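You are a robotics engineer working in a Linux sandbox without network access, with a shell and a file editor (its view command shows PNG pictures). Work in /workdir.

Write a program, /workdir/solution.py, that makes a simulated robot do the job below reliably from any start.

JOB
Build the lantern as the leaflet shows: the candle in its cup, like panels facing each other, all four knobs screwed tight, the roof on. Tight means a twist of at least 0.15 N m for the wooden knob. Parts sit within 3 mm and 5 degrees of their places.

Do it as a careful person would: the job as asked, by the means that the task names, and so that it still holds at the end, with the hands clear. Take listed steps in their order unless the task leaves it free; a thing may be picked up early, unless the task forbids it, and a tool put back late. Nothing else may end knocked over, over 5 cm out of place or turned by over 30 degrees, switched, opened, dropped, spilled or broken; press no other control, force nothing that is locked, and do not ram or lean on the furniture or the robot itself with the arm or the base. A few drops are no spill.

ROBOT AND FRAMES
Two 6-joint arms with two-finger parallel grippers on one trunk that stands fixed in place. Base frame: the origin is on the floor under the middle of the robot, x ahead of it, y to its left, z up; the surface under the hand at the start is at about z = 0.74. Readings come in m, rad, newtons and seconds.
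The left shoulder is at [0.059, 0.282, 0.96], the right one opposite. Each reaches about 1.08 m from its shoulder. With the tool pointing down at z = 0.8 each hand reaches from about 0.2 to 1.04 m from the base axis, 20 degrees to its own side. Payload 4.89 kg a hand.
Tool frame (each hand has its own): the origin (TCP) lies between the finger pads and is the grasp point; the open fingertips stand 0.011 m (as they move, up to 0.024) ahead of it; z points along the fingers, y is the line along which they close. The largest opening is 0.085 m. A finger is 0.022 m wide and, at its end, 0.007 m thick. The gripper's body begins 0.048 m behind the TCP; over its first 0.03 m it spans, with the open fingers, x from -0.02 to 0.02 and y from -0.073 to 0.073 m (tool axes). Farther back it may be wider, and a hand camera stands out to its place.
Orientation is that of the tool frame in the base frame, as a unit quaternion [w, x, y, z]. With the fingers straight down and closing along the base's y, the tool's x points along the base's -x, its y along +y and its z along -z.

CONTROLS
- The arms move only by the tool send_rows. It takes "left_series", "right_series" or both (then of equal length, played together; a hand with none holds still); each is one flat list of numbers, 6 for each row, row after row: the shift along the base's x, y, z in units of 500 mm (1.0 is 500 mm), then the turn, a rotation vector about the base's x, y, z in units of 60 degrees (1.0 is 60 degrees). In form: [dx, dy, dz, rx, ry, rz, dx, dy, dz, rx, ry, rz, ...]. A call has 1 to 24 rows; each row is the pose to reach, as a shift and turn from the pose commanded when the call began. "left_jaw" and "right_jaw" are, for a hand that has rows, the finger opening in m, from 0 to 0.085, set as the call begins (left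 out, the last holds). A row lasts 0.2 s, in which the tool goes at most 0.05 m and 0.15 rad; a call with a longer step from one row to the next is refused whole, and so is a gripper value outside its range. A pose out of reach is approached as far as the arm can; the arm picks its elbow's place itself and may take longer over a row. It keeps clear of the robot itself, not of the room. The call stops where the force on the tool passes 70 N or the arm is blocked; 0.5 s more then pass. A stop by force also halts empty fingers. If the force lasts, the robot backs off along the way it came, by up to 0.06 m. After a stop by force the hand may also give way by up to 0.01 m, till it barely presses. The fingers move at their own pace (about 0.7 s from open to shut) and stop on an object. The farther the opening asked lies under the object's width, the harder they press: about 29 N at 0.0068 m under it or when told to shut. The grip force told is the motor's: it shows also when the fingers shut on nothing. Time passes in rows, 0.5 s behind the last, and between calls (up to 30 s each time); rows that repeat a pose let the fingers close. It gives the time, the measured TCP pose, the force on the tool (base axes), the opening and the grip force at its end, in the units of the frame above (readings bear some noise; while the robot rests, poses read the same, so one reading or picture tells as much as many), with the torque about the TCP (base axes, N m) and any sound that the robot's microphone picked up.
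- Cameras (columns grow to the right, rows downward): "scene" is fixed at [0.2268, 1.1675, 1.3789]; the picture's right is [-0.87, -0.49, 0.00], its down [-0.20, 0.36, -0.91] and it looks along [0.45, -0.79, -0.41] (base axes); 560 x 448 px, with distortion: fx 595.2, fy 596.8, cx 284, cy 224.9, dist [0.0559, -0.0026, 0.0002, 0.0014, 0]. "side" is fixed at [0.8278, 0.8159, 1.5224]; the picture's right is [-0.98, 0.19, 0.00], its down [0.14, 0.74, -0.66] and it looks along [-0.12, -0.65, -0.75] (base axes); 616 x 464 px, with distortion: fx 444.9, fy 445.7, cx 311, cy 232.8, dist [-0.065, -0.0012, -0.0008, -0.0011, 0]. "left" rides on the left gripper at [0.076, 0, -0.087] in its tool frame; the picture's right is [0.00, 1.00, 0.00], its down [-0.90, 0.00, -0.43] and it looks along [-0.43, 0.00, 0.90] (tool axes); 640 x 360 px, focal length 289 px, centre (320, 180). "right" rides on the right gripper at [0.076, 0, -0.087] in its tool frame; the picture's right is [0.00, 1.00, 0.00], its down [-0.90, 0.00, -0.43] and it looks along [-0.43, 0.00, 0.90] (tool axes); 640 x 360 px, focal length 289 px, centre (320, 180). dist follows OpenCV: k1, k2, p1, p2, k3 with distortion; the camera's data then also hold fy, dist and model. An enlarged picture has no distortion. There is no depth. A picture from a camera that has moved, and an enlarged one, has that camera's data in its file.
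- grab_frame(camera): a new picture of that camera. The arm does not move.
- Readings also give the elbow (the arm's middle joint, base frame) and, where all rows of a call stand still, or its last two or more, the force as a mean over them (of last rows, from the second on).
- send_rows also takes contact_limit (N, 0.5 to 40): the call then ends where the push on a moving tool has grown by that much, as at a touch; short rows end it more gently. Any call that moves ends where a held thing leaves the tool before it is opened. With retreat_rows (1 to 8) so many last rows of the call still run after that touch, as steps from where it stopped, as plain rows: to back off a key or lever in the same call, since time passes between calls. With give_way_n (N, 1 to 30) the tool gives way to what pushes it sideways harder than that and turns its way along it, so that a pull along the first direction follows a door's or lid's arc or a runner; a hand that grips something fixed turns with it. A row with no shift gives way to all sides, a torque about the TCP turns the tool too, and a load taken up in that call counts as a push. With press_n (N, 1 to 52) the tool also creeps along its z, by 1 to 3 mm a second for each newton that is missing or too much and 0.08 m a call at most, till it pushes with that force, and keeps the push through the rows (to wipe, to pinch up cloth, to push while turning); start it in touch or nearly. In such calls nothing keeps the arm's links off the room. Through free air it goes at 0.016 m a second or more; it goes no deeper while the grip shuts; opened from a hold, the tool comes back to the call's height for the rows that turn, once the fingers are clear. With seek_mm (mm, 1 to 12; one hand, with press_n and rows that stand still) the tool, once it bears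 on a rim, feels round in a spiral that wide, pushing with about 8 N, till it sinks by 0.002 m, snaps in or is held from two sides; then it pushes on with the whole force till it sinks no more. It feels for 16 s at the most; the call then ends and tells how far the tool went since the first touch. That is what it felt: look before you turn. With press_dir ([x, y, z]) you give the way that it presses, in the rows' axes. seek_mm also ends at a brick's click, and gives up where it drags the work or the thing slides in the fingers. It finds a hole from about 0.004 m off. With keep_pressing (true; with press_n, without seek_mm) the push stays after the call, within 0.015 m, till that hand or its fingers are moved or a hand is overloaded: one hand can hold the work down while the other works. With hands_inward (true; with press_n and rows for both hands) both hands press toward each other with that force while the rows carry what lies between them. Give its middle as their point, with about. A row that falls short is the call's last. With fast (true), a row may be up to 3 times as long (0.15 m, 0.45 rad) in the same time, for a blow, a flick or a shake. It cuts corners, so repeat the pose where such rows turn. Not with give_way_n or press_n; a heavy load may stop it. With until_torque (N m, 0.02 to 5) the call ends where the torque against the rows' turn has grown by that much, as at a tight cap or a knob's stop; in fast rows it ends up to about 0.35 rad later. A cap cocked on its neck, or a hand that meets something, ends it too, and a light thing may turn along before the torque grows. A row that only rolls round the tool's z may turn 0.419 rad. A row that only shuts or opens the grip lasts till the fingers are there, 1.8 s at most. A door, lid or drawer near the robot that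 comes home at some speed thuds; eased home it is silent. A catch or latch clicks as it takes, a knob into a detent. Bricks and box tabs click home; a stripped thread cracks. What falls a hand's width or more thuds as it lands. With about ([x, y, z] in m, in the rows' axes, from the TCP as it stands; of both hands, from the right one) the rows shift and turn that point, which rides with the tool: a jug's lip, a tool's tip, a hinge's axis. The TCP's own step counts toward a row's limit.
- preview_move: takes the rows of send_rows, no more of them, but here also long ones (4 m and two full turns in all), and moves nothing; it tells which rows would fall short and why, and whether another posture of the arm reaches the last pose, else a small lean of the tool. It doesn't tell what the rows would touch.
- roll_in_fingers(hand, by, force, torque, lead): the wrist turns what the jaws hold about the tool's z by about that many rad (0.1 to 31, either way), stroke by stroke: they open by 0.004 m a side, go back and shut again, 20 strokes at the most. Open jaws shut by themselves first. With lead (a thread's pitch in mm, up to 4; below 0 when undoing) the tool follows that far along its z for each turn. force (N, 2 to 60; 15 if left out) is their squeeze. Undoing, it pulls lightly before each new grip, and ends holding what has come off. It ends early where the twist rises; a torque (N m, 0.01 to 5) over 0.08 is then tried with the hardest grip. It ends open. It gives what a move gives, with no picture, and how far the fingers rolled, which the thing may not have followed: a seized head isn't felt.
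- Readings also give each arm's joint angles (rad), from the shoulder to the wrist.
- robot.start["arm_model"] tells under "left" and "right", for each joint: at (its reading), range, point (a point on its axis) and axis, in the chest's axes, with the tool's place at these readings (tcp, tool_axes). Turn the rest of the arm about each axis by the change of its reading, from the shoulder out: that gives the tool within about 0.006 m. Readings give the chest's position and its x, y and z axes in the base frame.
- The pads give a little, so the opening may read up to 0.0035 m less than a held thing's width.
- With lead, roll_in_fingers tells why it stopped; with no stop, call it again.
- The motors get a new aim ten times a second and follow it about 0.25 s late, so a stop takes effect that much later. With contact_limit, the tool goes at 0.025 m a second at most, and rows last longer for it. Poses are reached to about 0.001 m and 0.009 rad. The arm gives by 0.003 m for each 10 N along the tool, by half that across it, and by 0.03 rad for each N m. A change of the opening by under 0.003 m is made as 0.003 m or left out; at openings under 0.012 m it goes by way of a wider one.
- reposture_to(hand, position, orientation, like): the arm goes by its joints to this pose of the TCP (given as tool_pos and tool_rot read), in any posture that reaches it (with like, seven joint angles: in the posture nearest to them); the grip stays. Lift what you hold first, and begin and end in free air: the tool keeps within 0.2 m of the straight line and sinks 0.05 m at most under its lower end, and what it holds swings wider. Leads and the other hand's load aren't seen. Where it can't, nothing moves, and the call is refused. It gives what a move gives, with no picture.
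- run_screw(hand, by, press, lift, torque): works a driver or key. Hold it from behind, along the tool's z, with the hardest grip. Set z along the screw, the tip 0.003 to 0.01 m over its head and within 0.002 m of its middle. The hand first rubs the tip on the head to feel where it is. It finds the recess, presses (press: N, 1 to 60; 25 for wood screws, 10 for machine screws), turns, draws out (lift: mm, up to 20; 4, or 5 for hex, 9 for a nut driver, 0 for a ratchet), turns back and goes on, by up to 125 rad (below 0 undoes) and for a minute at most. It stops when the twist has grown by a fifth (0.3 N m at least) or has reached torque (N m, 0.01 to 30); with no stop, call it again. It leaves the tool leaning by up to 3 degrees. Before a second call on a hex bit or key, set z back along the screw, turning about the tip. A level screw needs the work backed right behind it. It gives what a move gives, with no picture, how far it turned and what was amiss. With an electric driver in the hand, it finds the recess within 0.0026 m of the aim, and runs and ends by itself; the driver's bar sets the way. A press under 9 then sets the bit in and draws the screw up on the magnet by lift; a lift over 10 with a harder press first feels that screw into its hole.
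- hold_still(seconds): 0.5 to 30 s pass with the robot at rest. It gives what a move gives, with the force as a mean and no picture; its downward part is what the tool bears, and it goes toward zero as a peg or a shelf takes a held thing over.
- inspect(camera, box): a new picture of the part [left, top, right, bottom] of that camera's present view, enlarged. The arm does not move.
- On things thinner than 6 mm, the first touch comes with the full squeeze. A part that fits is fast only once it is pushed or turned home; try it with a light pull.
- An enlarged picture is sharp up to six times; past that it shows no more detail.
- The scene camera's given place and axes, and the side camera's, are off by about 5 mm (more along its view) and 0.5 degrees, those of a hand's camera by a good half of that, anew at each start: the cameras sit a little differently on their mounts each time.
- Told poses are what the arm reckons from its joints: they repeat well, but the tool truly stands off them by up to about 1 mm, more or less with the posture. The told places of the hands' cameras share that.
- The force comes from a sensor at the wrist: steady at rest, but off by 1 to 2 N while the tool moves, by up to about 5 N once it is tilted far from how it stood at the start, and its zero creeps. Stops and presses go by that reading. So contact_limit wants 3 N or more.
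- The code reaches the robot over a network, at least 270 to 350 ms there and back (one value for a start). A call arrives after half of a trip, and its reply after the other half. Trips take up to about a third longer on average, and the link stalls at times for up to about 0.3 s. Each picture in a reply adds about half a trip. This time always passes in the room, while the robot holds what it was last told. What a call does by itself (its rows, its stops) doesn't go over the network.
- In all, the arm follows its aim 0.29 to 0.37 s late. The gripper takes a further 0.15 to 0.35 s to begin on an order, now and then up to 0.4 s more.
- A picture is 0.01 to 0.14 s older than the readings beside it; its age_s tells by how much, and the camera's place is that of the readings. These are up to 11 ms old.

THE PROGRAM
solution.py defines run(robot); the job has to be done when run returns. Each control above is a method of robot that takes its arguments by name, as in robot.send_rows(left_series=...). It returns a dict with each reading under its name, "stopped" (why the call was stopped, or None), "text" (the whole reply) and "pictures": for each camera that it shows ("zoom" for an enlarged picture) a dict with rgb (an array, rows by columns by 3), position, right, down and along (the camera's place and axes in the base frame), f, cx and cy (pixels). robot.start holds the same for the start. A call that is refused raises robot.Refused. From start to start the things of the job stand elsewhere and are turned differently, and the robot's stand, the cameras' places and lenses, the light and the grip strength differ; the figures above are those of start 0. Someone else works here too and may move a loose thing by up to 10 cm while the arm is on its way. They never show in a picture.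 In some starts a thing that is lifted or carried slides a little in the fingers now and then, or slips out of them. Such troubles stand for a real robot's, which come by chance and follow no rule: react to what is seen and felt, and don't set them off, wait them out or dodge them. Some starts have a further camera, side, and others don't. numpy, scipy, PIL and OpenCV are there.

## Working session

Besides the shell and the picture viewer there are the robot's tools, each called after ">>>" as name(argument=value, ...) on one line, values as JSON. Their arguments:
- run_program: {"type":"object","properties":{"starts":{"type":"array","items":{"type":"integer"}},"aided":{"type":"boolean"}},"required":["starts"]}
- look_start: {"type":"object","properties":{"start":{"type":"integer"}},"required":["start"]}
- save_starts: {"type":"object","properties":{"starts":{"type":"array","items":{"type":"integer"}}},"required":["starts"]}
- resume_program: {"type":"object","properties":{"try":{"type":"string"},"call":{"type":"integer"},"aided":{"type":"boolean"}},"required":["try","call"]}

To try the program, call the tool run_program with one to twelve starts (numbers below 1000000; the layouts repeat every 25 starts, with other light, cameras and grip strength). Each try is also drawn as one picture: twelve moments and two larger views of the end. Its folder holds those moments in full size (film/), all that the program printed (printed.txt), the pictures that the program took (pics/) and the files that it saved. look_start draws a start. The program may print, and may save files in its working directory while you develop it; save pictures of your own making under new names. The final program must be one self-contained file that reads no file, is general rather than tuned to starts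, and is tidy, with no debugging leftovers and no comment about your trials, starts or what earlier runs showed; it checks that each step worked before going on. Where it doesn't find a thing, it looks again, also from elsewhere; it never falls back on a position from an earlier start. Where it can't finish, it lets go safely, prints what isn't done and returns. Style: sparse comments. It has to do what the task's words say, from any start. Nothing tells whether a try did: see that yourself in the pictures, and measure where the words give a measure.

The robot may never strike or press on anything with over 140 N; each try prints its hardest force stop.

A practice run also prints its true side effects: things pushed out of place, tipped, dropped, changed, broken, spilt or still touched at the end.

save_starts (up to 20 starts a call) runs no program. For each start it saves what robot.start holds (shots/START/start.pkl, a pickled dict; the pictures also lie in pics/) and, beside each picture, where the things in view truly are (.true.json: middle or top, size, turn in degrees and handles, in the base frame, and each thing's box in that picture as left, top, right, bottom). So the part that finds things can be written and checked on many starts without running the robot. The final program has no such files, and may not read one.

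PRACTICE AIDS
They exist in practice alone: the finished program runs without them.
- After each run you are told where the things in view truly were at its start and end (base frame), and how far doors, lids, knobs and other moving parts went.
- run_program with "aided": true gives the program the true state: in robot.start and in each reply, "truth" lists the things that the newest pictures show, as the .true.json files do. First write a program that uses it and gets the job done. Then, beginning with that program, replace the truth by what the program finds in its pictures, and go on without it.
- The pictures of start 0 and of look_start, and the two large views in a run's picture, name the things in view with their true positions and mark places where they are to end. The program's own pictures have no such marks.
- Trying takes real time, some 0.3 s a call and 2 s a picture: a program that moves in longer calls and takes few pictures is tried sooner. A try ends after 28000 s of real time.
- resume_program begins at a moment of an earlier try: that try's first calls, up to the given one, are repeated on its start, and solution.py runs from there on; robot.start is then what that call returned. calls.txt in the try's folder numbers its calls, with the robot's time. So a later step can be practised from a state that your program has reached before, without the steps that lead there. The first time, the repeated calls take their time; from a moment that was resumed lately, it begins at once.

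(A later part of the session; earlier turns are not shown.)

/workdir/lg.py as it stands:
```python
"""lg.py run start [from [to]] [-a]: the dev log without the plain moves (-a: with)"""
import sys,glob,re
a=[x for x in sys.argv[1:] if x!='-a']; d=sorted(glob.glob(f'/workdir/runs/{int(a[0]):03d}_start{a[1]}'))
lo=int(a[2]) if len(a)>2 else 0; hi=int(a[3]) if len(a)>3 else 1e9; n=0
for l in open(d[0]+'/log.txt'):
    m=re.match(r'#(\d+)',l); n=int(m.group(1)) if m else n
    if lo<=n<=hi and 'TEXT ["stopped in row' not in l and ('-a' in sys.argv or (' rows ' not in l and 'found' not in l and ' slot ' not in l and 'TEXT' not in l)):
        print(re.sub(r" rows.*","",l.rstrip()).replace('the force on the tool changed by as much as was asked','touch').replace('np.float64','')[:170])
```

```bash
cd /workdir; cat src/f_plan.py; 
```

```text
# ---------------------------------------------------------------- the table and the ways across it

CRUISE = TABLE + 0.17
ARM_RADIUS = 0.062
LIFT = 0.025
LEVEL = 11.5 * DEG
ROD_CIRCLE = norm(RODS[0]) * MM
TRAILER = ROD_CIRCLE + 0.08 * np.sqrt(2)


class Thing:
    """Something on the table, in the form that it is seen and held by. Once built in, seat is its pose on the base."""

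    def __init__(self, form, T, spread=RESTING):
        self.kind, self.pose, self.spread = form.role, T, spread
        self.form = form if self.fallen else self.kind
        self.seat, self.tight, self.moves = None, False, 0

    @property
    def shape(self):
        return self.form.shape

    @property
    def fallen(self):
        return bool(lean(self.pose) > 45 * DEG)

    def lookalikes(self):
        """Other poses in which it would look much the same from afar, each with the swing that is left open."""
        if self.kind is KNOB:
            place = shift(*apply(self.pose, self.shape.middle)[:2], lowest(self.shape, self.pose))
            return [(place @ rot_z(turn) @ rest, min(period, np.pi) / 2)
                    for rest, period in KNOB.upright + KNOB.tipped for turn in np.arange(0, period, np.pi)]
        return [(self.end_for_end(), 2 * DEG)] * (self.kind is ARCHED and self.fallen)

    def end_for_end(self):
        return spun(self.pose, self.shape.middle, np.pi * self.pose[:3, 1])


Transfer = collections.namedtuple("Transfer", "hand thing grasp opening target hover cost")


def tilt_cost(T, slant=LEVEL):
    """Nothing for a tool that points down; infinite where it leans too far or its jaws close too far off the level."""
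    tilt = np.arccos((-T[..., 2, 2]).clip(-1, 1))
    return np.where((tilt < 70 * DEG) & (np.abs(T[..., 2, 1]) < np.sin(slant)), 1.5 * tilt ** 2 + 0.3 * tilt, np.inf)


def awkwardness(hand, T, opening, rise, slant=LEVEL):
    """The cost of having the tool at these poses and raising it; infinite where it would touch the table."""
    costs = tilt_cost(T, slant) + np.maximum(hand.strain(T), hand.strain(raised(T, rise)))
    finite = np.isfinite(costs)
    heights = (T[finite][:, 2, :3] @ gripper(round(opening / MM)).vertices.T).min(1) + T[finite][:, 2, 3]
    costs[finite] += np.where(heights < TABLE + 1.2 * MM, np.inf, 0)
    return costs


def rim_points(vertices):
    """Points round the shadow of a convex body on the table."""
    corners = vertices[ConvexHull(vertices[:, :2]).vertices, :2]
    corners = corners[::1 + len(corners) // 13]
    return np.vstack([np.linspace(a, b, 1 + int(norm(b - a) / 0.01), endpoint=False) for a, b in loop(corners)])


def heading_vector(angle):
    return np.stack([np.cos(angle), np.sin(angle)], -1)


def drawn(states, rod, bearing, distance):
    """Where the base (x, y, heading) gets when one rod is raised and led off at a bearing: the far corner trails."""
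    facing = states[..., 2] + (rod + 0.5) * np.pi / 2
    swing = bearing - 2 * np.arctan(np.tan(bearing / 2) * np.exp(-distance / TRAILER))
    middle = (states[..., :2] + ROD_CIRCLE * (heading_vector(facing) - heading_vector(facing + swing))
              + distance[..., None] * heading_vector(facing + bearing))
    return np.concatenate([middle, (states[..., 2] + swing)[..., None]], -1)


class Scene:
    def __init__(self):
        self.things = []
        self.corners = None

    def all(self, *kinds):
        return [thing for thing in self.things if thing.kind in kinds]

    def loose(self, *kinds):
        return [thing for thing in self.all(*kinds) if thing.seat is None]

    def built(self, *kinds):
        return [thing for thing in self.all(*kinds) if thing.seat is not None]

    def lacks(self, kind):
        return kind.count - len(self.all(kind))

    def has_room_for(self, thing):
        """Whether a thing can be there beside the others; parts may sit in the rack and in the lantern."""
        hosts = self.all(LEAFLET) + self.all(RACK) * (thing.kind in PANELS)
        if thing.spread is PERCHED:
            hosts += [part for part in self.all(BASE) + self.built(CUP, POST, FRAME) if part.kind is not thing.kind]
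        return all(gap(thing.shape, thing.pose, *body) > -4 * MM for body in self.bodies(*hosts))

    @property
    def base(self):
        return self.all(BASE)[0]

    def put(self, thing, T):
        thing.pose = T
        for part in self.things:
            if thing.kind is BASE and part.seat is not None:
                part.pose = T @ part.seat

    def seat(self, thing, seat, seen):
        """Counts a part as built in; a knob keeps the turn that it was seen with."""
        thing.seat = seat @ rot_z(heading(inv(self.base.pose @ seat) @ seen) * (thing.kind is KNOB))
        thing.pose = self.base.pose @ thing.seat

    def bodies(self, *without):
        return [(thing.shape, thing.pose) for thing in self.things if thing not in without]

    def clearance(self, hand, T, opening, bodies, load=None):
        """The room round the arm at tool pose T, and round its load (a shape and its grip)."""
        shape = gripper(round(max(opening, 0) / MM))
        if lowest(shape, T) < TABLE + 1.2 * MM:
            return -1.0
        points = hand.forward(hand.joints(T))[1]
        points = points[points[:, 2] < TABLE + 0.22 + ARM_RADIUS]
        least = min([lowest(load[0], T @ load[1]) - TABLE if load else 1, 0.03, *(points[:, 2] - TABLE - ARM_RADIUS)])
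        for body in bodies:
            least = min(least, gap(shape, T, *body))
            if load:
                least = min(least, gap(load[0], T @ load[1], *body))
            if len(points):
                least = min(least, body[0].distance(apply(inv(body[1]), points)).min() - ARM_RADIUS)
        return least

    def room_along(self, hand, poses, opening, bodies, load=None, needed=0.0):
        if not np.isfinite(hand.strain(np.array(poses))).all():
            return -1.0
        least = 1.0
        for T in poses:
            least = min(least, self.clearance(hand, T, opening, bodies, load))
            if least < needed:
                break
        return least

    def room_at(self, spots, bodies, berth=0.0):
        """How far these places on the table are from its edge and from the bodies, tall ones given a berth."""
        room = np.minimum(spots[..., :2] - self.corners[0], self.corners[1] - spots[..., :2]).min(-1)
        for shape, T in bodies:
            room = np.minimum(room, outside(footprint(shape, T), spots) - berth * (highest(shape, T) - TABLE))
        return room

    def detour(self, hand, sweep, bodies, load):
        """The sweep, bent so that its load passes over bare table rather than over other things."""
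        middles = np.array([apply(T @ load[1], load[0].middle) for T in sweep])
        a, b, t = middles[0], middles[-1], np.linspace(0, 1, len(sweep))[:, None]
        bows = grid(0.32, 0.08)[:, None]
        ways = (a + (b - a) * t * t * (3 - 2 * t) + 3 * t * (1 - t) * ((1 - t) * bows[:, None] + t * bows)).reshape(-1, len(t), 3)
        size = norm(load[0].vertices[:, :2]).max() + 0.04
        reach = norm(CELLS[..., :2] - hand.shoulder[:2]) - max(0.85, *norm(middles[:, :2] - hand.shoulder[:2]))
        toll = 1 + 10 * (1 - self.room_at(CELLS, bodies) / size).clip(0, 1.5) + 500 * reach.clip(0)
        tolls = ndimage.map_coordinates(toll, np.moveaxis(ways[..., :2] - CELLS[0, 0, :2], -1, 0) / CELL, order=0, cval=50)
        way = ways[(norm(np.diff(ways, axis=1)) * (tolls[:, 1:] + tolls[:, :-1])).sum(1).argmin()]
        return [shift(*(place - middle)[:2]) @ T for place, middle, T in zip(way, middles, sweep)]

    def route(self, hand, start, goal, opening, bodies, load=None, tries=40, careful=False):
        """Poses that lead up, over everything and down to the goal, or None; a careful route is slow and may detour."""
        ends = min(self.clearance(hand, T, opening, bodies, load) for T in (start, goal))
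        needed = min(0.012, 0.6 * ends) if ends > 0 else ends - MM
        shapes = [(gripper(round(max(opening, 0) / MM)), np.eye(4))] + [load] * bool(load)
        rises = [max(0, CRUISE - min(lowest(shape, T @ grip) for shape, grip in shapes)) for T in (start, goal)]
        direct = norm(goal[:3, 3] - start[:3, 3]) < 0.05
        dice = np.random.default_rng(0)
        for attempt in range(tries):
            noise = dice.normal(size=(2, 6)) * [0.025, 0.025, 0.01, 0.2, 0.2, 0.2] * (attempt > 3)
            first, last = (hand.pulled_in(moved(raised(T, rise + 0.025 * (attempt % 4)), twist))
                           for T, rise, twist in zip((start, goal), (0, 0) if direct and not attempt else rises, noise))
            if not np.isfinite(hand.strain(np.array([first, last]))).all():
                continue
            sweeps = [hand.sweep(first, last)]
            if careful and len(sweeps[0]) > 2 and attempt < 4:
                sweeps.insert(0, self.detour(hand, subdivided([first] + sweeps[0], 0.013, 0.05), bodies, load))
            for sweep in sweeps:
                poses = line(start, first) + sweep + line(last, goal)
                fine = subdivided([start] + poses, 0.015, 0.06)
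                if self.room_along(hand, fine, opening, bodies, load, needed) >= needed:
                    return fine if careful else poses
        return None

    def standoff(self, hand, thing, grasp):
        """Where the hand waits over a thing, with the fingers clear of it."""
        T = thing.pose @ grasp
        out = UP - T[2, 1] * T[:3, 1]
        rise = min(0.075, highest(thing.shape, thing.pose) - T[2, 3] + 0.05)
        return hand.pulled_in(shift(*rise * out / norm(out)) @ T)

    def room_to_take(self, hand, thing, grasp):
        """The least room on the way down to a thing and up with it, and the opening to come with."""
        T, others = thing.pose @ grasp, self.bodies(thing)
        room = self.room_along(hand, [T, raised(T, LIFT)], thing.form.width, others, needed=MM)
        if room < MM:
            return room, 0.0
        way = line(self.standoff(hand, thing, grasp), T, 0.012)[::-1]
        options = []
        for spare in (0.016, 0.009):
            opening = thing.form.width + spare
            own = min(gap(gripper(round(opening / MM)), P, thing.shape, thing.pose) for P in way)
            options.append((min(room, self.room_along(hand, way, opening, others, needed=MM), 3 * own - 4 * MM,
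                                0.6 * spare), opening))
        return max(options)

    def room_to_leave(self, hand, thing, grasp, target, hover):
        T = target @ grasp
        way = [T] + line(T, raised(T, hover), 0.015)
        return self.room_along(hand, way, thing.form.width + 0.008, self.bodies(thing), needed=0.7 * MM)

    def plan(self, hands, thing, targets, hover, upright=False, patience=400):
        """The best way for one hand to take a thing straight to one of the target poses, or None."""
        kind, options = thing.form, []
        for hand in hands:
            picks = thing.pose @ kind.grasps
            costs = kind.costs + awkwardness(hand, picks, kind.width, LIFT, LEVEL if thing.spread is RESTING else 50 * DEG)
            costs += 0.03 * np.abs(hand.joints(picks)[:, 5] - hand.joints(hand.pose)[5])
            usable = np.flatnonzero(np.isfinite(costs))
            places = np.array(targets)[:, None] @ kind.grasps[usable]
            total = costs[usable] + awkwardness(hand, places, kind.width, hover) + 0.03 * np.abs(hand.joints(places)[..., 5])
            total[upright & (places[..., 2, 2] > -0.999)] = np.inf
            options += [(total[t, g], hand, usable[g], t) for t, g in zip(*np.nonzero(np.isfinite(total)))]
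        best = None
        taking = functools.cache(lambda hand, g: self.room_to_take(hand, thing, kind.grasps[g]))
        for cost, hand, g, t in sorted(options, key=lambda option: option[0]):
            if patience < 0 or (best and cost > best.cost - 0.1):
                break
            room, opening = taking(hand, g)
            if room < MM:
                continue
            patience -= 1 + 5 * bool(best)
            grasp, target = kind.grasps[g], targets[t]
            cost += 0.6 * max(0, 1 - room / 0.009)
            if (best and cost > best.cost) or self.room_to_leave(hand, thing, grasp, target, hover) < 0.7 * MM:
                continue
            patience -= 10
            if self.route(hand, raised(thing.pose @ grasp, LIFT), raised(target @ grasp, hover), kind.width,
                          self.bodies(thing), (thing.shape, inv(grasp)), tries=10):
                best = Transfer(hand, thing, grasp, opening, target, hover, cost)
        return best

    def free_spots(self, thing, rest, hands, keep_out=()):
        """Roomy places on the table within easy reach of one of the hands, the handiest first."""
        size = norm(apply(rest, thing.shape.vertices)[:, :2]).max()
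        spots = CELLS[::5, ::5].reshape(-1, 3)
        room = self.room_at(spots, self.bodies(thing) + list(keep_out), 0.2)
        reach = np.min([norm(spots[:, :2] - hand.shoulder[:2]) for hand in hands], axis=0)
        wanted = size + (0.1 if thing.fallen else 0.04)
        costs = norm(spots - thing.pose[:3, 3]) + 3 * (reach - 0.8).clip(0) + 6 * (wanted - room).clip(0)
        chosen = []
        for spot in spots[[k for k in np.argsort(costs) if room[k] > size + 0.005 and reach[k] < 0.89]]:
            if all(norm(spot - other) > 0.05 for other in chosen):
                chosen.append(spot)
        return chosen[:14]

    def stretch(self, hands, states):
        """How hard it is to build on a base at these states (x, y, heading)."""
        rods = states[..., None, :2] + ROD_CIRCLE * heading_vector(states[..., 2:] + np.arange(0.5, 4) * np.pi / 2)
        rack = self.all(RACK)[0].pose[:3, 3]
        near, far = (norm(rods - hand.shoulder[:2]).max(-1) for hand in sorted(hands, key=lambda h: norm(h.shoulder - rack)))
        overhang = self.corners[0][0] + 0.02 - rods[..., 0].min(-1)
        return sum((excess.clip(0) / 0.015) ** 2 for excess in (near - 0.86, far - 0.875, overhang))

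    def base_ways(self, hands):
        """Ways for the base to where both hands can work on it, the best first, by a beam search over straight pulls.

        Each is a list of pulls (a rod and the base's states) and the things that are in its way."""
        here = np.r_[self.base.pose[:2, 3], heading(self.base.pose)]
        things = [t for t in self.things if t.seat is None and t.kind not in (BASE, *PANELS)]
        rims = [np.vstack([rim_points(apply(t.pose, solid)) for solid in t.shape.solids]) for t in things]
        points, firsts = np.vstack(rims).astype(np.float32), np.cumsum([0] + [len(rim) for rim in rims[:-1]])
        fixed = np.array([t.kind in (RACK, LEAFLET) for t in things])

        def rooms(states):
            states = states.astype(np.float32)
            x, y = np.moveaxis(points - states[..., None, :2], -1, 0)
            c, s = np.cos(states[..., 2:]), np.sin(states[..., 2:])
            return np.minimum.reduceat(np.maximum(np.abs(c * x + s * y), np.abs(c * y - s * x)), firsts, -1) - 0.08

        def crowding(room):
            return 0.5 * (1 - room / 0.035).clip(0, 1).sum(-1)

        needed = np.minimum(np.where(fixed, 0.009, 0.014), rooms(here) - 1.5 * MM)
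        rod, bearing, distance = np.meshgrid(range(4), np.arange(-90, 91, 15) * DEG, np.arange(1, 7) * 0.015, indexing="ij")
        beam = [(0.0, here, [], np.zeros(len(things), bool))]
        ways = [(self.stretch(hands, here) + crowding(rooms(here)), [], beam[0][3])]
        for _ in range(6):
            options = []
            for spent, state, pulls, moved_aside in beam:
                states = drawn(state, rod, bearing, distance)
                room = rooms(states)
                hit = np.logical_or.accumulate(room < needed, axis=2) | moved_aside
                held_at = state[:2] + ROD_CIRCLE * heading_vector(state[2] + (rod + 0.5) * np.pi / 2)
                reach = np.min([norm(held_at - hand.shoulder[:2]) for hand in hands], axis=0)
                costs = (spent + 0.3 + distance * (2 + np.abs(bearing)) + 12 * (reach - 0.88).clip(0)
                         + 99 * (states[..., 0] < self.corners[0][0] + 0.06))
                stretch, toll = self.stretch(hands, states), hit @ np.where(fixed, 99, 1)
                finals = costs + toll + stretch + crowding(np.where(hit, 1, room))
                promise = costs + toll + 0.15 * np.sqrt(stretch)
                for k in {*np.argsort(promise, axis=None)[:40], finals.argmin()}:
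                    k = np.unravel_index(k, promise.shape)
                    way = pulls + [(k[0], np.vstack([state, states[k[:2]][:k[2] + 1]]))]
                    options.append((promise[k], costs[k], states[k], way, hit[k]))
                    ways.append((finals[k], way, hit[k]))
            cells = {}
            for _, *node in sorted(options, key=lambda option: option[0]):
                cells.setdefault((*np.round(node[1] / [0.012, 0.012, 0.12]), *node[3]), node)
            beam = list(cells.values())[:90]
        return [(pulls, [t for t, in_way in zip(things, hit) if in_way])
                for cost, pulls, hit in sorted(ways, key=lambda way: way[0]) if cost < 99]

    def plan_base(self, hands):
        """The next pull on the base as hand, grasp and poses, then the whole way and what is in it; None if it stays."""
        tried = set()
        for pulls, blockers in self.base_ways(hands):
            if not pulls or len(tried) > 40:
                return None
            poses = [np.array([shift(x, y, self.base.pose[2, 3]) @ rot_z(a) for x, y, a in states]) for _, states in pulls]
            if pulls[0][1].tobytes() not in tried:
                tried.add(pulls[0][1].tobytes())
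                carrier = self.base_carrier(hands, pulls[0][0], poses[0], self.bodies(self.base, *blockers))
                if carrier:
                    return *carrier, poses[0], np.vstack(poses), blockers
        return None

    def base_carrier(self, hands, rod, poses, bodies):
        own = norm(BASE.grasps[:, :2, 3] - RODS[rod] * MM) < 0.03
        options = []
        for hand in hands:
            tools = poses[:, None] @ BASE.grasps[own]
            costs = BASE.costs[own] + (hand.strain(tools) + 2 * tilt_cost(tools)).max(0)
            costs[np.abs(np.diff(hand.joints(tools)[..., 5], axis=0)).max(0) > 1] = np.inf
            options += [(cost, hand, grasp) for cost, grasp in zip(costs, BASE.grasps[own]) if cost < 3]
        for _, hand, grasp in sorted(options, key=lambda option: option[0])[:30]:
            if (self.room_to_take(hand, self.base, grasp)[0] > 3 * MM
                    and self.room_along(hand, list(poses @ grasp), 0.016, bodies) > 8 * MM):
                return hand, grasp
        return None
```

```bash
cd /workdir; sed -n 262,292p src/g_job.py; cat build.py; cat dev/debug.py; cat exp/inj4.py; cat dev/mkinj.py
```

```text
            raise Trouble(f"the fingers met something on their way to the {thing.kind.name}")
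        hand.set_jaw(0)
        dbg('  width', hand.opening)  # dbg
        if not -4.5 * MM < hand.opening - thing.form.width < (5 if thing.fallen else 2.5) * MM:
            raise Trouble(f"the fingers did not get the {thing.kind.name}")
        hand.held, hand.grip = thing, inv(hand.pose) @ thing.pose
        centred = inv(grasp)
        hand.grip = moved(hand.grip, offset(hand.grip, centred) * [0, 1, 0, 1, 0, 1])
        hand.move(line(hand.pose, raised(hand.pose, lift), 0.008))

    def release(self, hand, rise):
        thing = hand.held
        self.scene.put(thing, hand.pose @ hand.grip)
        hand.held = None
        hand.set_jaw(thing.form.width + 0.009)
        if thing.form is not thing.kind:
            hand.move(line(hand.pose, hand.pose @ shift(z=-0.016), 0.005))
        hand.move(line(hand.pose, hand.pulled_in(raised(hand.pose, rise)), 0.02))

    def set_down(self, hand, target, anyhow=False):
        """Puts the held thing on the table, or a panel back into the rack; anyhow lets go even where it rests too high."""
        thing = hand.held
        rims = [RACK_DEPTH] if thing.kind in PANELS and lowest(thing.shape, target) > TABLE + 3 * MM else []
        self.travel(hand, hand.pulled_in(raised(target @ inv(hand.grip), 0.03 + sum(rims) * MM)))
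        self.measure_grip(hand, [hand.look()])
        hand.move(line(hand.pose, raised(target @ inv(hand.grip), 0.022 + sum(rims) * MM), 0.008, 0.04))
        hand.square_up(target @ inv(hand.grip))
        if not self.slide_in(hand, target, rims) and not anyhow:
            raise Trouble(f"the {thing.kind.name} does not come to rest as it should")
        self.release(hand, 0.05)
        self.scene.put(thing, target)
"""build.py [final | state.pkl]"""
import glob,sys,pickle,re,numpy as np
src=''.join(open(f).read() for f in sorted(glob.glob('/workdir/src/*.py')))
arg=sys.argv[1] if len(sys.argv)>1 else ''
if arg=='final':
    src=''.join(l for l in src.splitlines(True) if not l.rstrip().endswith('# dbg'))
else:
    def plain(o):
        if isinstance(o,np.ndarray): return o.tolist()
        if isinstance(o,(list,tuple)): return [plain(x) for x in o]
        if isinstance(o,dict): return {k:plain(v) for k,v in o.items()}
        return o
    src+=open('/workdir/dev/debug.py').read()+'RESUME = %r\n'%(plain(pickle.load(open(arg,'rb'))) if arg else None)
    for f in sys.argv[2:]: src+=open(f).read()
open('/workdir/solution.py','w').write(src)


# ---- development only
import os, resource, pickle, time, traceback
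_D = {'n': 0, 'robot': None, 'draw': True}
def _fmt(a):
    if isinstance(a, Hand):
        return f"{a.name[0].upper()} {_fmt(a.pose)} w{a.opening*1000:.1f} F{a.force.round(1).tolist()} T{a.torque.round(2).tolist()}" + (f" STOP[{a.stopped}]" if a.stopped else "")
    if isinstance(a, np.ndarray) and a.shape == (4, 4):
        tilt = lean(a) / DEG
        return "(%.1f %.1f %.1f|%.1f t%.1f)" % (*a[:3, 3] * 1000, heading(a) / DEG, min(tilt, 180 - tilt) if tilt > 125 else tilt)
    if isinstance(a, np.ndarray) and a.shape == (6,):
        return "<%.2f %.2f %.2f|%.2f %.2f %.2f>" % (*a[:3] * 1000, *a[3:] / DEG)
    return str(a)
def dbg(*a):
    with open('log.txt', 'a') as f: print(f"#{_D['n']}", *map(_fmt, a), file=f)
def dbg_draw(name, views, items, others):
    if not _D['draw']: return
    v = views[0]; im = (v.image // 256).astype(np.uint8)
    for sh, T in items:
        P, _ = visible_outline(v, sh, T, others)
        for p in v.project(apply(T, P)): cv2.circle(im, tuple(np.round(p * 16).astype(int)), 10, (255, 0, 0), -1, cv2.LINE_AA, 4)
    cv2.imwrite(f"d{_D['n']:04d}_{name}.jpg", im[:, :, ::-1])
class _Spy:
    def __init__(s, r): s.r = r; s.start = r.start; s.Refused = r.Refused; s.b = None
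    def __getattr__(s, k):
        def call(**kw):
            _D['n'] += 1
            r = getattr(s.r, k)(**kw)
            extra = [l for l in r['text'].split('\n') if not l.startswith(('left', 'right', 'chest', 'clock'))]
            if extra and k not in ('grab_frame', 'inspect'): dbg('TEXT', extra)
            return r
        return call
def dbg_state(b):
    st = dict(things=[(t.kind.name, t.pose, t.seat) for t in b.scene.things], corners=b.scene.corners, mounts=[h.mount for h in b.hands], n=_D['n'])
    pickle.dump(st, open(f"state{_D['n']:04d}.pkl", 'wb'))
def dbg_restore(b, st):
    kinds = {k.name: k for k in (LEAFLET, RACK, BASE, *STEPS)}
    for name, T, seat in st['things']:
        b.scene.things.append(Thing(kinds[name], np.array(T))); b.scene.things[-1].seat = None if seat is None else np.array(seat); b.scene.things[-1].tight = True
    b.scene.corners = np.array(st['corners']); _D['n'] = st['n']
    for h, m in zip(b.hands, st['mounts']): h.mount[:] = m; b.calibrated.add(h)
    first = b.survey
    def skip(): b.survey = first
    if not RESURVEY: b.survey = skip
def dbg_run(b):
    b.robot = _Spy(b.robot)
    for h in b.hands: h.robot = b.robot
    if RESUME: dbg_restore(b, RESUME)
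    dbg_inject(b); inner = b.build_in
    def build_in(kind):
        dbg_state(b); dbg('=====', kind.name, 'cpu %.0f' % time.process_time(), 'rss', resource.getrusage(resource.RUSAGE_SELF).ru_maxrss // 1024); inner(kind)
    b.build_in = build_in
    try:
        b.work()
    except Exception:
        dbg(traceback.format_exc()); print(traceback.format_exc().splitlines()[-1])
INJECT = {}; RESURVEY = False
def dbg_inject(b):
    """INJECT[start] = [(kind name, nth long carry, share of the level way, tilt deg, tilt heading)]"""
    m = re.search(r'start(\d+)', os.getcwd())
    todo = list(INJECT.get(int(m[1]) if m else None, INJECT.get(None, [])))
    dbg('cwd', os.getcwd(), todo)
    seen = collections.Counter(); move = Hand.move
    def dropping(h, poses, **o):
        if h.held and 'jaw' in o and norm(poses[-1][:2, 3] - h.pose[:2, 3]) > 0.08:
            name = h.held.kind.name; seen[name] += 1
            for ev in todo:
                if ev[:2] == (name, seen[name]):
                    d = np.cumsum([0] + [norm(A[:2, 3] - B[:2, 3]) for A, B in zip(poses, poses[1:])])
                    k = int(np.searchsorted(d, ev[2] * d[-1] if ev[2] > 0 else d[-1] + ev[2]))
                    move(h, poses[:k]); rest = poses[k:k + 4]
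                    if ev[3]:
                        T = moved(h.pose, [0, 0, 0, *(ev[3] * DEG * np.r_[heading_vector(ev[4] * DEG), 0])])
                        move(h, line(h.pose, T)); rest = [h.pose] * 3
                    t, h.held = h.held, None
                    dbg('INJECT', name, h.pose @ h.grip)
                    h.follow(rest, jaw=t.form.width + 0.012); h.held = t; h.set_jaw(0)
        return move(h, poses, **o)
    Hand.move = dropping
INJECT = {
 86: [('post', 1, 0.37, 10, 14), ('crossed panel', 2, 0.76, 0, 22), ('knob', 3, 0.15, 20, 299)],
 87: [('cup', 1, 0.47, 0, 143), ('crossed panel', 1, 0.2, 0, 242), ('knob', 4, 0.49, 10, 299)],
 88: [('post', 2, 0.66, 10, 178), ('arched panel', 2, 0.14, 10, 269), ('roof', 1, 0.32, 0, 148)],
 89: [('post', 3, 0.05, 10, 264), ('crossed panel', 1, 0.86, 10, 61), ('knob', 2, 0.64, 20, 296)],
 90: [('candle', 1, 0.41, 10, 189), ('post', 4, 0.15, 10, 171), ('crossed panel', 2, 0.82, 10, 352)],
 91: [('post', 3, 0.3, 20, 181), ('post', 4, 0.86, 20, 299), ('top frame', 1, 0.85, 0, 155)],
 92: [('arched panel', 1, 0.34, 0, 227), ('crossed panel', 2, 0.82, 0, 90), ('roof', 1, 0.03, 0, 181)],
 93: [('top frame', 1, 0.43, 0, 332), ('knob', 3, 0.08, 10, 92), ('knob', 4, 0.44, 20, 167)],
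 94: [('cup', 1, 0.07, 10, 39), ('post', 2, 0.27, 0, 259), ('roof', 1, 0.85, 10, 148)],
 95: [('cup', 1, 0.38, 0, 155), ('arched panel', 1, 0.47, 0, 70), ('crossed panel', 1, 0.75, 0, 127)],
}
"""mkinj.py first last out : random mid-carry drops"""
import sys, numpy as np
a,b,out=int(sys.argv[1]),int(sys.argv[2]),sys.argv[3]
n=int(sys.argv[4]) if len(sys.argv)>4 else 3
parts=[('cup',1),('candle',1)]+[('post',k) for k in (1,2,3,4)]+[(p,k) for p in ('arched panel','crossed panel') for k in (1,2)]+[('top frame',1)]+[('knob',k) for k in (1,2,3,4)]+[('roof',1)]
with open(out,'w') as f:
    f.write('INJECT = {\n')
    for s in range(a,b+1):
        d=np.random.default_rng(s)
        ev=[(*parts[k],round(float(d.uniform(0.03,0.95)),2),int(d.choice([0,0,10,20])),int(d.integers(360))) for k in sorted(d.choice(len(parts),n,replace=False))]
        f.write(f' {s}: {ev},\n')
    f.write('}\n')
```

```bash
cd /workdir; ls runs/031_start88 | grep -v '^d0' | head -30; cat sm.py; python3 lg.py 031 88 | grep -n -i -E "probe|=====|SETBACK|INJECT|over" | awk 'NR<=140' | cut -c1-150
```

```text
calls.txt
film
film.png
log.txt
pics
printed.txt
solution.py
state0042.pkl
state0059.pkl
state0078.pkl
state0098.pkl
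state0145.pkl
state0161.pkl
state0349.pkl
state0368.pkl
state0389.pkl
state0430.pkl
state0472.pkl
state0514.pkl
state0556.pkl
state0598.pkl
"""sm.py RUN : one-line-per-part summary"""
import sys,glob,re
for d in sorted(glob.glob(f'runs/{sys.argv[1]}_start*'),key=lambda s:int(s.split('start')[1])):
    if len(sys.argv)>2 and d.split('start')[1] not in sys.argv[2:]: continue
    out=''
    for l in open(d+'/log.txt'):
        w=l.split()
        if len(w)<2: continue
        if w[1]=='=====': out+=f' |{w[0]} {w[2][:4]}'
        elif w[1]=='probe': out+='.' if w[-1]=='no' else '+'
        elif w[1]=='lowered' and float(l.split('|')[0].split()[-1])>3: out+='J'
        elif w[1]=='base': out+=' B'
        elif w[1]=='grip':
            v=[float(x) for x in re.findall(r'-?\d+\.\d+',l)]
            if max(map(abs,v[:3]))>2.5 or max(map(abs,v[3:6]))>2.5 or v[6]<0.5: out+=' g'+l[l.index('<'):l.index(' n ')]
        elif w[1]=='check':
            v=[float(x) for x in re.findall(r'-?\d+\.\d+',l)]
            if max(map(abs,v[:3]))>2.3 or v[6]<0.5: out+=' c'+l[l.index('<'):l.index(' n ')]
        elif w[1]=='SETBACK': out+=f'\n   !!{w[0]} '+' '.join(w[2:])[:90]
        elif 'Error' in l: out+='\n   !!'+l.strip()
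        elif w[1]=='TEXT' and ('sound' in l or 'slip' in l or 'left the' in l): out+=f' [{w[0]} '+l[l.index('[')+1:].strip()[:120]
    print(d.split('/')[1],out)
4:#42 ===== cup cpu 32 rss 182
11:#54   over <0.24 -0.31 6.04|0.04 0.03 -0.02>
12:#55   probe [0. 0. 0.] below rim 3.6 ok
15:#59 ===== candle cpu 34 rss 299
22:#72   over <0.88 -0.09 17.35|0.22 0.17 -0.06>
23:#73   probe [0. 0. 0.] below rim 10.8 ok
27:#78 ===== post cpu 35 rss 307
34:#91   over <0.33 0.31 131.51|0.20 0.12 -0.10>
35:#92   probe [0. 0. 0.] below rim 11.9 ok
36:#93   over <-0.84 -0.19 7.41|-0.13 0.27 -0.10>
37:#94   probe [0. 0. 0.] below rim 3.5 ok
40:#98 ===== post cpu 37 rss 307
44:#106 INJECT post (655.3 194.2 918.4|-0.4 t9.8)
45:#108 SETBACK the post slipped out of the fingers
50:#145 ===== post cpu 113 rss 307
56:#161 ===== post cpu 115 rss 340
63:#175   over <-0.11 0.34 131.02|-0.41 -0.23 -0.05>
64:#176   probe [0. 0. 0.] below rim -0.4 no
65:#178   over <0.39 -0.24 131.92|-0.39 -0.11 -0.05>
66:#179   probe [-1.  0.  0.] below rim -0.5 no
67:#181   over <-0.21 -1.26 132.22|-0.41 -0.23 -0.05>
68:#182   probe [ 0. -1.  0.] below rim 10.8 ok
69:#183   over <-0.13 -1.06 8.62|-0.52 -0.21 -0.05>
70:#184   probe [0. 0. 0.] below rim -0.3 no
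71:#186   over <0.37 -0.14 8.12|-0.51 -0.10 -0.17>
72:#187   probe [-1.  0.  0.] below rim -0.3 no
73:#189   over <0.18 -0.22 8.22|-0.38 0.00 -0.05>
74:#190   probe [ 0. -1.  0.] below rim -0.2 no
75:#192   over <0.36 -0.02 7.32|-0.50 0.01 -0.05>
76:#193   probe [0. 1. 0.] below rim -0.3 no
77:#195   over <0.37 -0.06 6.92|-0.52 -0.21 -0.05>
78:#196   probe [1. 0. 0.] below rim -0.1 no
79:#198   over <0.27 0.06 8.92|-0.51 -0.10 -0.05>
80:#199   probe [-1. -1.  0.] below rim -0.2 no
81:#201   over <0.26 -0.32 7.32|-0.50 0.01 -0.05>
82:#202   probe [-1.  1.  0.] below rim -0.3 no
83:#204   over <-0.01 0.84 8.42|-0.41 -0.23 -0.05>
84:#205   probe [ 1. -1.  0.] below rim 0.2 no
85:#207   over <-0.49 0.67 7.62|-0.28 -0.12 -0.17>
86:#208   probe [1. 1. 0.] below rim -0.4 no
87:#210   over <0.82 0.30 8.02|-0.15 -0.02 -0.17>
88:#211   probe [-2.  0.  0.] below rim -0.4 no
89:#213   over <0.62 -0.20 6.62|-0.15 -0.02 -0.05>
90:#214   probe [ 0. -2.  0.] below rim -1.8 no
91:#216   over <0.12 -0.40 10.52|-0.15 -0.02 -0.17>
92:#217   probe [0. 2. 0.] below rim -3.7 no
93:#219   over <-0.17 -0.13 12.72|-0.17 -0.13 -0.17>
94:#220   probe [2. 0. 0.] below rim -0.4 no
98:#226   over <0.55 -1.01 131.64|0.18 -0.17 -0.10>
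99:#227   probe [0. 0. 0.] below rim 10.8 ok
100:#228   over <-0.32 -0.42 6.64|-0.16 -0.13 -0.10>
101:#229   probe [0. 0. 0.] below rim -0.4 no
102:#231   over <0.27 -0.58 7.44|-0.14 0.10 -0.10>
103:#232   probe [-1.  0.  0.] below rim -0.1 no
104:#234   over <0.48 -0.40 7.74|-0.15 -0.02 -0.10>
105:#235   probe [ 0. -1.  0.] below rim -0.3 no
106:#237   over <0.28 -0.50 6.74|-0.15 -0.02 -0.10>
107:#238   probe [0. 1. 0.] below rim -0.8 no
108:#240   over <-0.62 0.68 9.14|-0.16 -0.13 -0.10>
109:#241   probe [1. 0. 0.] below rim -0.0 no
110:#243   over <0.54 -0.08 6.94|0.19 -0.05 -0.10>
111:#244   probe [-1. -1.  0.] below rim -0.1 no
112:#246   over <0.34 -0.68 8.14|0.19 -0.05 -0.10>
113:#247   probe [-1.  1.  0.] below rim -0.2 no
114:#249   over <0.95 -0.31 8.74|0.18 -0.17 -0.10>
115:#250   probe [ 1. -1.  0.] below rim -0.0 no
116:#252   over <-0.80 0.90 7.44|-0.03 -0.03 -0.10>
117:#253   probe [1. 1. 0.] below rim -0.1 no
118:#255   over <0.84 0.02 7.94|0.19 -0.05 -0.10>
119:#256   probe [-2.  0.  0.] below rim -0.2 no
120:#258   over <1.04 -0.28 7.84|0.19 -0.05 -0.10>
121:#259   probe [ 0. -2.  0.] below rim -2.4 no
122:#261   over <0.32 0.01 10.74|0.08 -0.04 -0.10>
123:#262   probe [0. 2. 0.] below rim -2.7 no
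124:#264   over <-0.71 0.73 11.84|-0.02 0.09 -0.10>
125:#265   probe [2. 0. 0.] below rim -0.1 no
129:#272   over <-0.16 0.44 130.93|-0.07 0.11 -0.18>
130:#273   probe [0. 0. 0.] below rim 11.2 ok
131:#274   over <0.02 -0.17 7.83|-0.19 0.12 -0.18>
132:#275   probe [0. 0. 0.] below rim -0.4 no
133:#277   over <0.31 0.56 7.93|-0.17 0.23 -0.18>
134:#278   probe [-1.  0.  0.] below rim -0.3 no
135:#280   over <0.75 -0.58 8.93|-0.09 -0.01 -0.18>
136:#281   probe [ 0. -1.  0.] below rim -1.6 no
137:#283   over <0.22 0.73 10.13|-0.19 0.12 -0.18>
138:#284   probe [0. 1. 0.] below rim -0.2 no
139:#286   over <-0.78 0.61 7.13|-0.20 0.01 -0.18>
140:#287   probe [1. 0. 0.] below rim -0.3 no
141:#289   over <-0.66 -0.96 8.73|-0.07 0.11 -0.07>
142:#290   probe [-1. -1.  0.] below rim -0.5 no
143:#292   over <0.41 -0.54 8.53|-0.17 0.23 -0.07>
144:#293   probe [-1.  1.  0.] below rim -0.5 no
145:#295   over <0.74 -0.56 8.83|-0.07 0.11 -0.18>
146:#296   probe [ 1. -1.  0.] below rim -0.2 no
147:#298   over <-0.36 0.14 8.03|-0.07 0.11 -0.18>
148:#299   probe [1. 1. 0.] below rim -0.4 no
149:#301   over <0.54 0.06 7.93|-0.06 0.22 -0.18>
150:#302   probe [-2.  0.  0.] below rim -0.5 no
151:#304   over <0.14 -1.14 6.93|-0.06 0.22 -0.07>
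152:#305   probe [ 0. -2.  0.] below rim -2.7 no
153:#307   over <-0.09 -0.62 10.63|-0.16 0.35 -0.18>
154:#308   probe [0. 2. 0.] below rim -0.3 no
155:#310   over <-0.76 -0.26 9.03|-0.07 0.11 -0.07>
156:#311   probe [2. 0. 0.] below rim -0.0 no
160:#318   over <-0.74 0.11 131.30|-0.11 -0.02 -0.13>
161:#319   probe [0. 0. 0.] below rim 10.4 ok
162:#320   over <0.26 -0.59 6.00|-0.11 -0.02 -0.13>
163:#321   probe [0. 0. 0.] below rim -0.5 no
164:#323   over <0.13 -0.37 8.21|-0.21 0.11 -0.13>
165:#324   probe [-1.  0.  0.] below rim -0.5 no
166:#326   over <0.13 -0.57 7.91|-0.21 0.11 -0.13>
167:#327   probe [ 0. -1.  0.] below rim -0.5 no
168:#329   over <0.61 1.03 7.61|-0.33 0.12 -0.13>
169:#330   probe [0. 1. 0.] below rim -0.7 no
170:#332   over <-0.16 1.11 9.20|-0.22 -0.01 -0.13>
171:#333   probe [1. 0. 0.] below rim -0.5 no
172:#335   over <0.36 -0.29 8.30|-0.11 -0.02 -0.01>
173:#336   probe [-1. -1.  0.] below rim -0.5 no
174:#338   over <0.74 0.01 8.00|-0.22 -0.01 -0.01>
175:#339   probe [-1.  1.  0.] below rim -0.6 no
176:#341   over <-1.14 0.11 8.00|-0.11 -0.02 -0.01>
177:#342   probe [ 1. -1.  0.] below rim -0.3 no
178:#344   over <-0.86 0.31 8.30|-0.22 -0.01 -0.01>
179:#345   probe [1. 1. 0.] below rim 3.5 ok
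182:#349 ===== post cpu 120 rss 340
189:#361   over <-0.55 -0.76 131.15|-0.05 0.21 0.29>
190:#362   probe [0. 0. 0.] below rim 10.5 ok
191:#363   over <-0.65 -0.16 6.85|-0.05 0.21 0.29>
192:#364   probe [0. 0. 0.] below rim 4.3 ok
195:#368 ===== post cpu 121 rss 340
202:#382   over <-0.34 0.11 131.30|-0.25 -0.18 0.08>
203:#383   probe [0. 0. 0.] below rim 11.5 ok
204:#384   over <0.46 -0.09 6.70|-0.25 -0.18 0.08>
205:#385   probe [0. 0. 0.] below rim 4.3 ok
208:#389 ===== arched panel cpu 123 rss 340
210:#391 SETBACK Traceback (most recent call last):
218:    dbg_state(b); dbg('=====', kind.name, 'cpu %.0f' % time.process_time(), 'rss', resource.getrusage(resource.RUSAGE_SELF).ru_maxrss // 1024); in
238:#430 ===== arched panel cpu 129 rss 340
240:#433 SETBACK Traceback (most recent call last):
248:    dbg_state(b); dbg('=====', kind.name, 'cpu %.0f' % time.process_time(), 'rss', resource.getrusage(resource.RUSAGE_SELF).ru_maxrss // 1024); in
```

```bash
cd /workdir; grep -l seek_mm runs/*/solution.py | head -20; ls exp dev
```

```text
runs/012_start24/solution.py
dev:
cal.py
cal2.py
cases.json
cases.py
common.py
debug.py
dims.py
dims2.py
dims3.py
dims4.py
dims5.py
dims6.py
ed.py
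ex_lib.py
find.py
flip.py
flipk.py
gripset.py
griptest.py
kin.py
knobz.py
knobz2.py
knobz3.py
leaf.py
mkinj.py
mock.py
mockfall.py
mounts.pkl
ortho.py
pads.py
perch.py
replan.py
restock.py
right.py
rodfit.py
rodfit2.py
rodset.pkl
rodset.py
rodview.py
scores.py
shapes0.py
steps.py
stock.py

exp:
inj1.py
inj2.py
inj3.py
inj4.py
lean.py
mis.py
resurvey.py
seek.py
stop_top.py
tight.py
tipping.py
```

```bash
cd /workdir; cat dev/mockfall.py; cat dev/mock.py; cat dev/ed.py; cat exp/resurvey.py; cat exp/tipping.py
```

```text
"""mockfall.py layouts... : at each kind's turn, try random fallen poses of it and see whether it gets built in"""
exec(open('/workdir/dev/mock.py').read().split("if __name__")[0])
Builder.measure=lambda s,v,t,*a,**k:(_D.update(w=t.form.width),0)[1]
verbose='-v' in sys.argv
log=[]
def dbg(*a):
    if a[0]=='plan':
        log.append(a)
        if verbose: print('    ',*map(_fmt,a))
N=int(os.environ.get('N',2)); ONLY=os.environ.get('ONLY')
for s in [int(a) for a in sys.argv[1:] if a!='-v']:
    b=layout(s); KNOB.count=len(b.scene.all(KNOB)); dice=np.random.default_rng(s)
    b.position_base()
    for kind in STEPS:
        for r,(form,rest) in enumerate((f,x) for f in fallen_forms(kind) for x,_ in f.tipped):
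            if ONLY and not kind.name.startswith(ONLY): continue
            for k in range(N):
                saved=[(t,t.pose,t.seat,t.form,t.moves,t.spread) for t in b.scene.things]; hs=[(h.pose,h.opening) for h in b.hands]
                t=b.scene.loose(kind)[0]; a=t.pose[:3,3]; c=b.scene.base.pose[:3,3]
                for _ in range(1000):
                    p=a+(c-a)*dice.random()+dice.normal(size=3)*0.06; T=shift(p[0],p[1],TABLE)@rot_z(dice.random()*6.28)@rest
                    if all(gap(form.shape,T,*o)>0 for o in b.scene.bodies(t)) and b.scene.room_at(p,[])>0.02: break
                t.pose,t.form=T,form; room=min(gap(form.shape,T,*o) for o in b.scene.bodies(t))
                n=len(b.scene.built(kind)); t0=time.time(); log.clear(); res='ok'
                keep=b.scene.loose
                b.scene.loose=lambda *k,t=t:[t] if len(k)==1 else keep(*k)
                try:
                    while len(b.scene.built(kind))==n: b.build_in(kind)
                except (Trouble,AssertionError) as e: res='FAIL '+str(e)
                del b.scene.loose
                print(s,kind.name,r,_fmt(T),'dir %.0f'%(np.arctan2(T[1,2],T[0,2])/DEG),'room %.0f'%(room*1000),'reach %.2f'%min(norm(T[:2,3]-h.shoulder[:2]) for h in b.hands),res,'moves',len(log),'cpu %.0f'%(time.time()-t0),flush=True)
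                for t,*v in saved: t.pose,t.seat,t.form,t.moves,t.spread=v
                for h,(p,o) in zip(b.hands,hs): h.pose,h.opening,h.held=p,o,None
        while len(b.scene.built(kind))<kind.count: b.build_in(kind)
"""kinematic mock: plans the whole job on the saved layouts"""
exec(open('/workdir/dev/common.py').read()); exec(open('/workdir/dev/debug.py').read()); _D['draw']=False
NAMES={'lantern base':BASE,'top frame':FRAME,'lantern roof':ROOF,'candle cup':CUP,'corner post':POST,'flameless candle':CANDLE,'wooden knob':KNOB,'arched panel':ARCHED,'crossed panel':CROSSED}
class Robot:
    Refused=KeyError
    def __init__(s,st): s.start=st
def follow(self,poses,jaw=None,**o):
    for T in poses:
        d=offset(self.pose,T); assert norm(d[:3])<0.05 and norm(d[3:])<0.15,d
        assert self.joints(T)[2]>2*DEG,('reach',_fmt(T))
        self.pose=T; _D['rows']=_D.get('rows',0)+1
    if jaw is not None: self.opening=max(jaw,_D['w'] if jaw==0 else 0)
    return True
Hand.follow=follow; Hand.look=Hand.close_up=lambda s,*a:None
Builder.measure=lambda s,v,t,*a,**k:(_D.update(w=t.kind.width),0)[1]
Builder.measure_grip=Builder.measure_lantern=lambda *a,**k:None
Builder.aim=lambda s,h,seat:s.scene.base.pose@seat
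Builder.check_seat=lambda s,h,t,seat:(setattr(t,'seat',seat),s.scene.put(s.scene.base,s.scene.base.pose))
Builder.survey=lambda s:None
def screw(s,h,target):
    t,h.held=h.held,None; t.tight=True; h.move(line(h.pose,raised(h.pose,0.03)))
Builder.screw=screw
def layout(s):
    th={}
    for f in sorted(glob.glob(f'/workdir/shots/{s}/pics/*.true.json')):
        for t in json.load(open(f))['things']: th[(t['name'],tuple(t['centre']))]=t
    b=Builder(Robot(pickle.load(open(f'/workdir/shots/{s}/start.pkl','rb'))))
    for t in th.values(): b.scene.things.append(Thing(NAMES[t['name']],at(*t['centre'][:2],t['yaw'],t['foot_top_z'][0])))
    P=np.array([t.pose[:3,3] for t in b.scene.all(ARCHED,CROSSED)]); x,y=P[:,0].min()+0.063,P[0,1]
    b.scene.things+=[Thing(RACK,at(x,y,0)),Thing(LEAFLET,at(x+0.31,y-0.2,0))]
    b.scene.corners=np.array([x-0.228,y-0.815]),np.array([x+0.47,y+0.385])
    return b
if __name__=='__main__':
    verbose='-v' in sys.argv
    for s in [int(a) for a in sys.argv[1:] if a!='-v']:
        b=layout(s); KNOB.count=len(b.scene.all(KNOB)); log=[]; _D['rows']=0
        def dbg(*a):
            if a[0] in ('plan','base'):
                log.append(a)
                if verbose: print(*map(_fmt,a),round(time.time()-t0))
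        t0=time.time(); res='ok'
        try: b.build()
        except (Trouble,AssertionError) as e:
            res='FAIL '+str(e)
            if verbose: traceback.print_exc()
        pl=[a for a in log if a[0]=='plan']; bs=[a for a in log if a[0]=='base']; B=b.scene.base.pose
        print(s,res,'cpu',round(time.time()-t0),'rows',_D['rows'],'base',_fmt(B),'str %.1f'%b.scene.stretch(b.hands,np.array([[*B[:2,3],heading(B)]]))[0],'pulls',sum(not b[-1] for b in bs),'blk',[b[-1][0] for b in bs if b[-1]],'staged',[a[1] for a in pl if a[5][2,3]<0.865 and a[1] not in('cup','candle','post') or a[5][2,3]<0.775],'maxcost',max([a[-1] for a in pl]+[0]),flush=True)
def sub(p,a,b,n=1):
    p='/workdir/src/'+p; s=open(p).read(); assert a in s,(p,a); open(p,'w').write(s.replace(a,b) if n==0 else s.replace(a,b,n))
def between(p,a,b,new):
    p='/workdir/src/'+p; s=open(p).read(); i=s.index(a); j=s.index(b,i) if b else len(s); open(p,'w').write(s[:i]+new+s[j:])
RESURVEY = True
def _tip(b, t, rest):
    dice = np.random.default_rng(int(re.search(r'start(\d+)', os.getcwd())[1]) + int(t.pose[0, 3] * 1e4))
    def planner():
        for a in dice.permutation(12) * 30:
            p = b.plan_aside(t, rests=rot_z(a * DEG) @ rest @ t.form.turns)
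            if p: return p
    plan = b.carry(t, planner); b.set_down(plan.hand, plan.target); dbg('TIPPED', t.kind.name, t.pose)
def _build(b):
    b.survey()
    near = lambda kind: sorted(b.scene.loose(kind), key=lambda t: min(norm(t.pose[:2, 3] - h.shoulder[:2]) for h in b.hands))
    if not _D.get('tipped'):
        _D['tipped'] = True
        A, B = near(KNOB)[:2]
        for t, k in ((A, 0), (A, 1), (B, 0), (near(CANDLE)[0], 0)):
            try: _tip(b, t, t.form.tipped[k][0])
            except Trouble as e: dbg('TIP FAILED', e); b.recover()
        raise Trouble('tipped')
    for t in sorted(near(KNOB)[:3] + near(CANDLE), key=lambda t: not t.fallen):
        dbg_state(b)
        for k in range(4):
            plan = b.carry(t, lambda: b.plan_righting(t) if t.fallen else b.plan_aside(t))
            was = t.fallen
            b.set_down(plan.hand, plan.target); dbg('SET', t.kind.name, t.pose, t.fallen)
            if not was: break
Builder.build = _build
```

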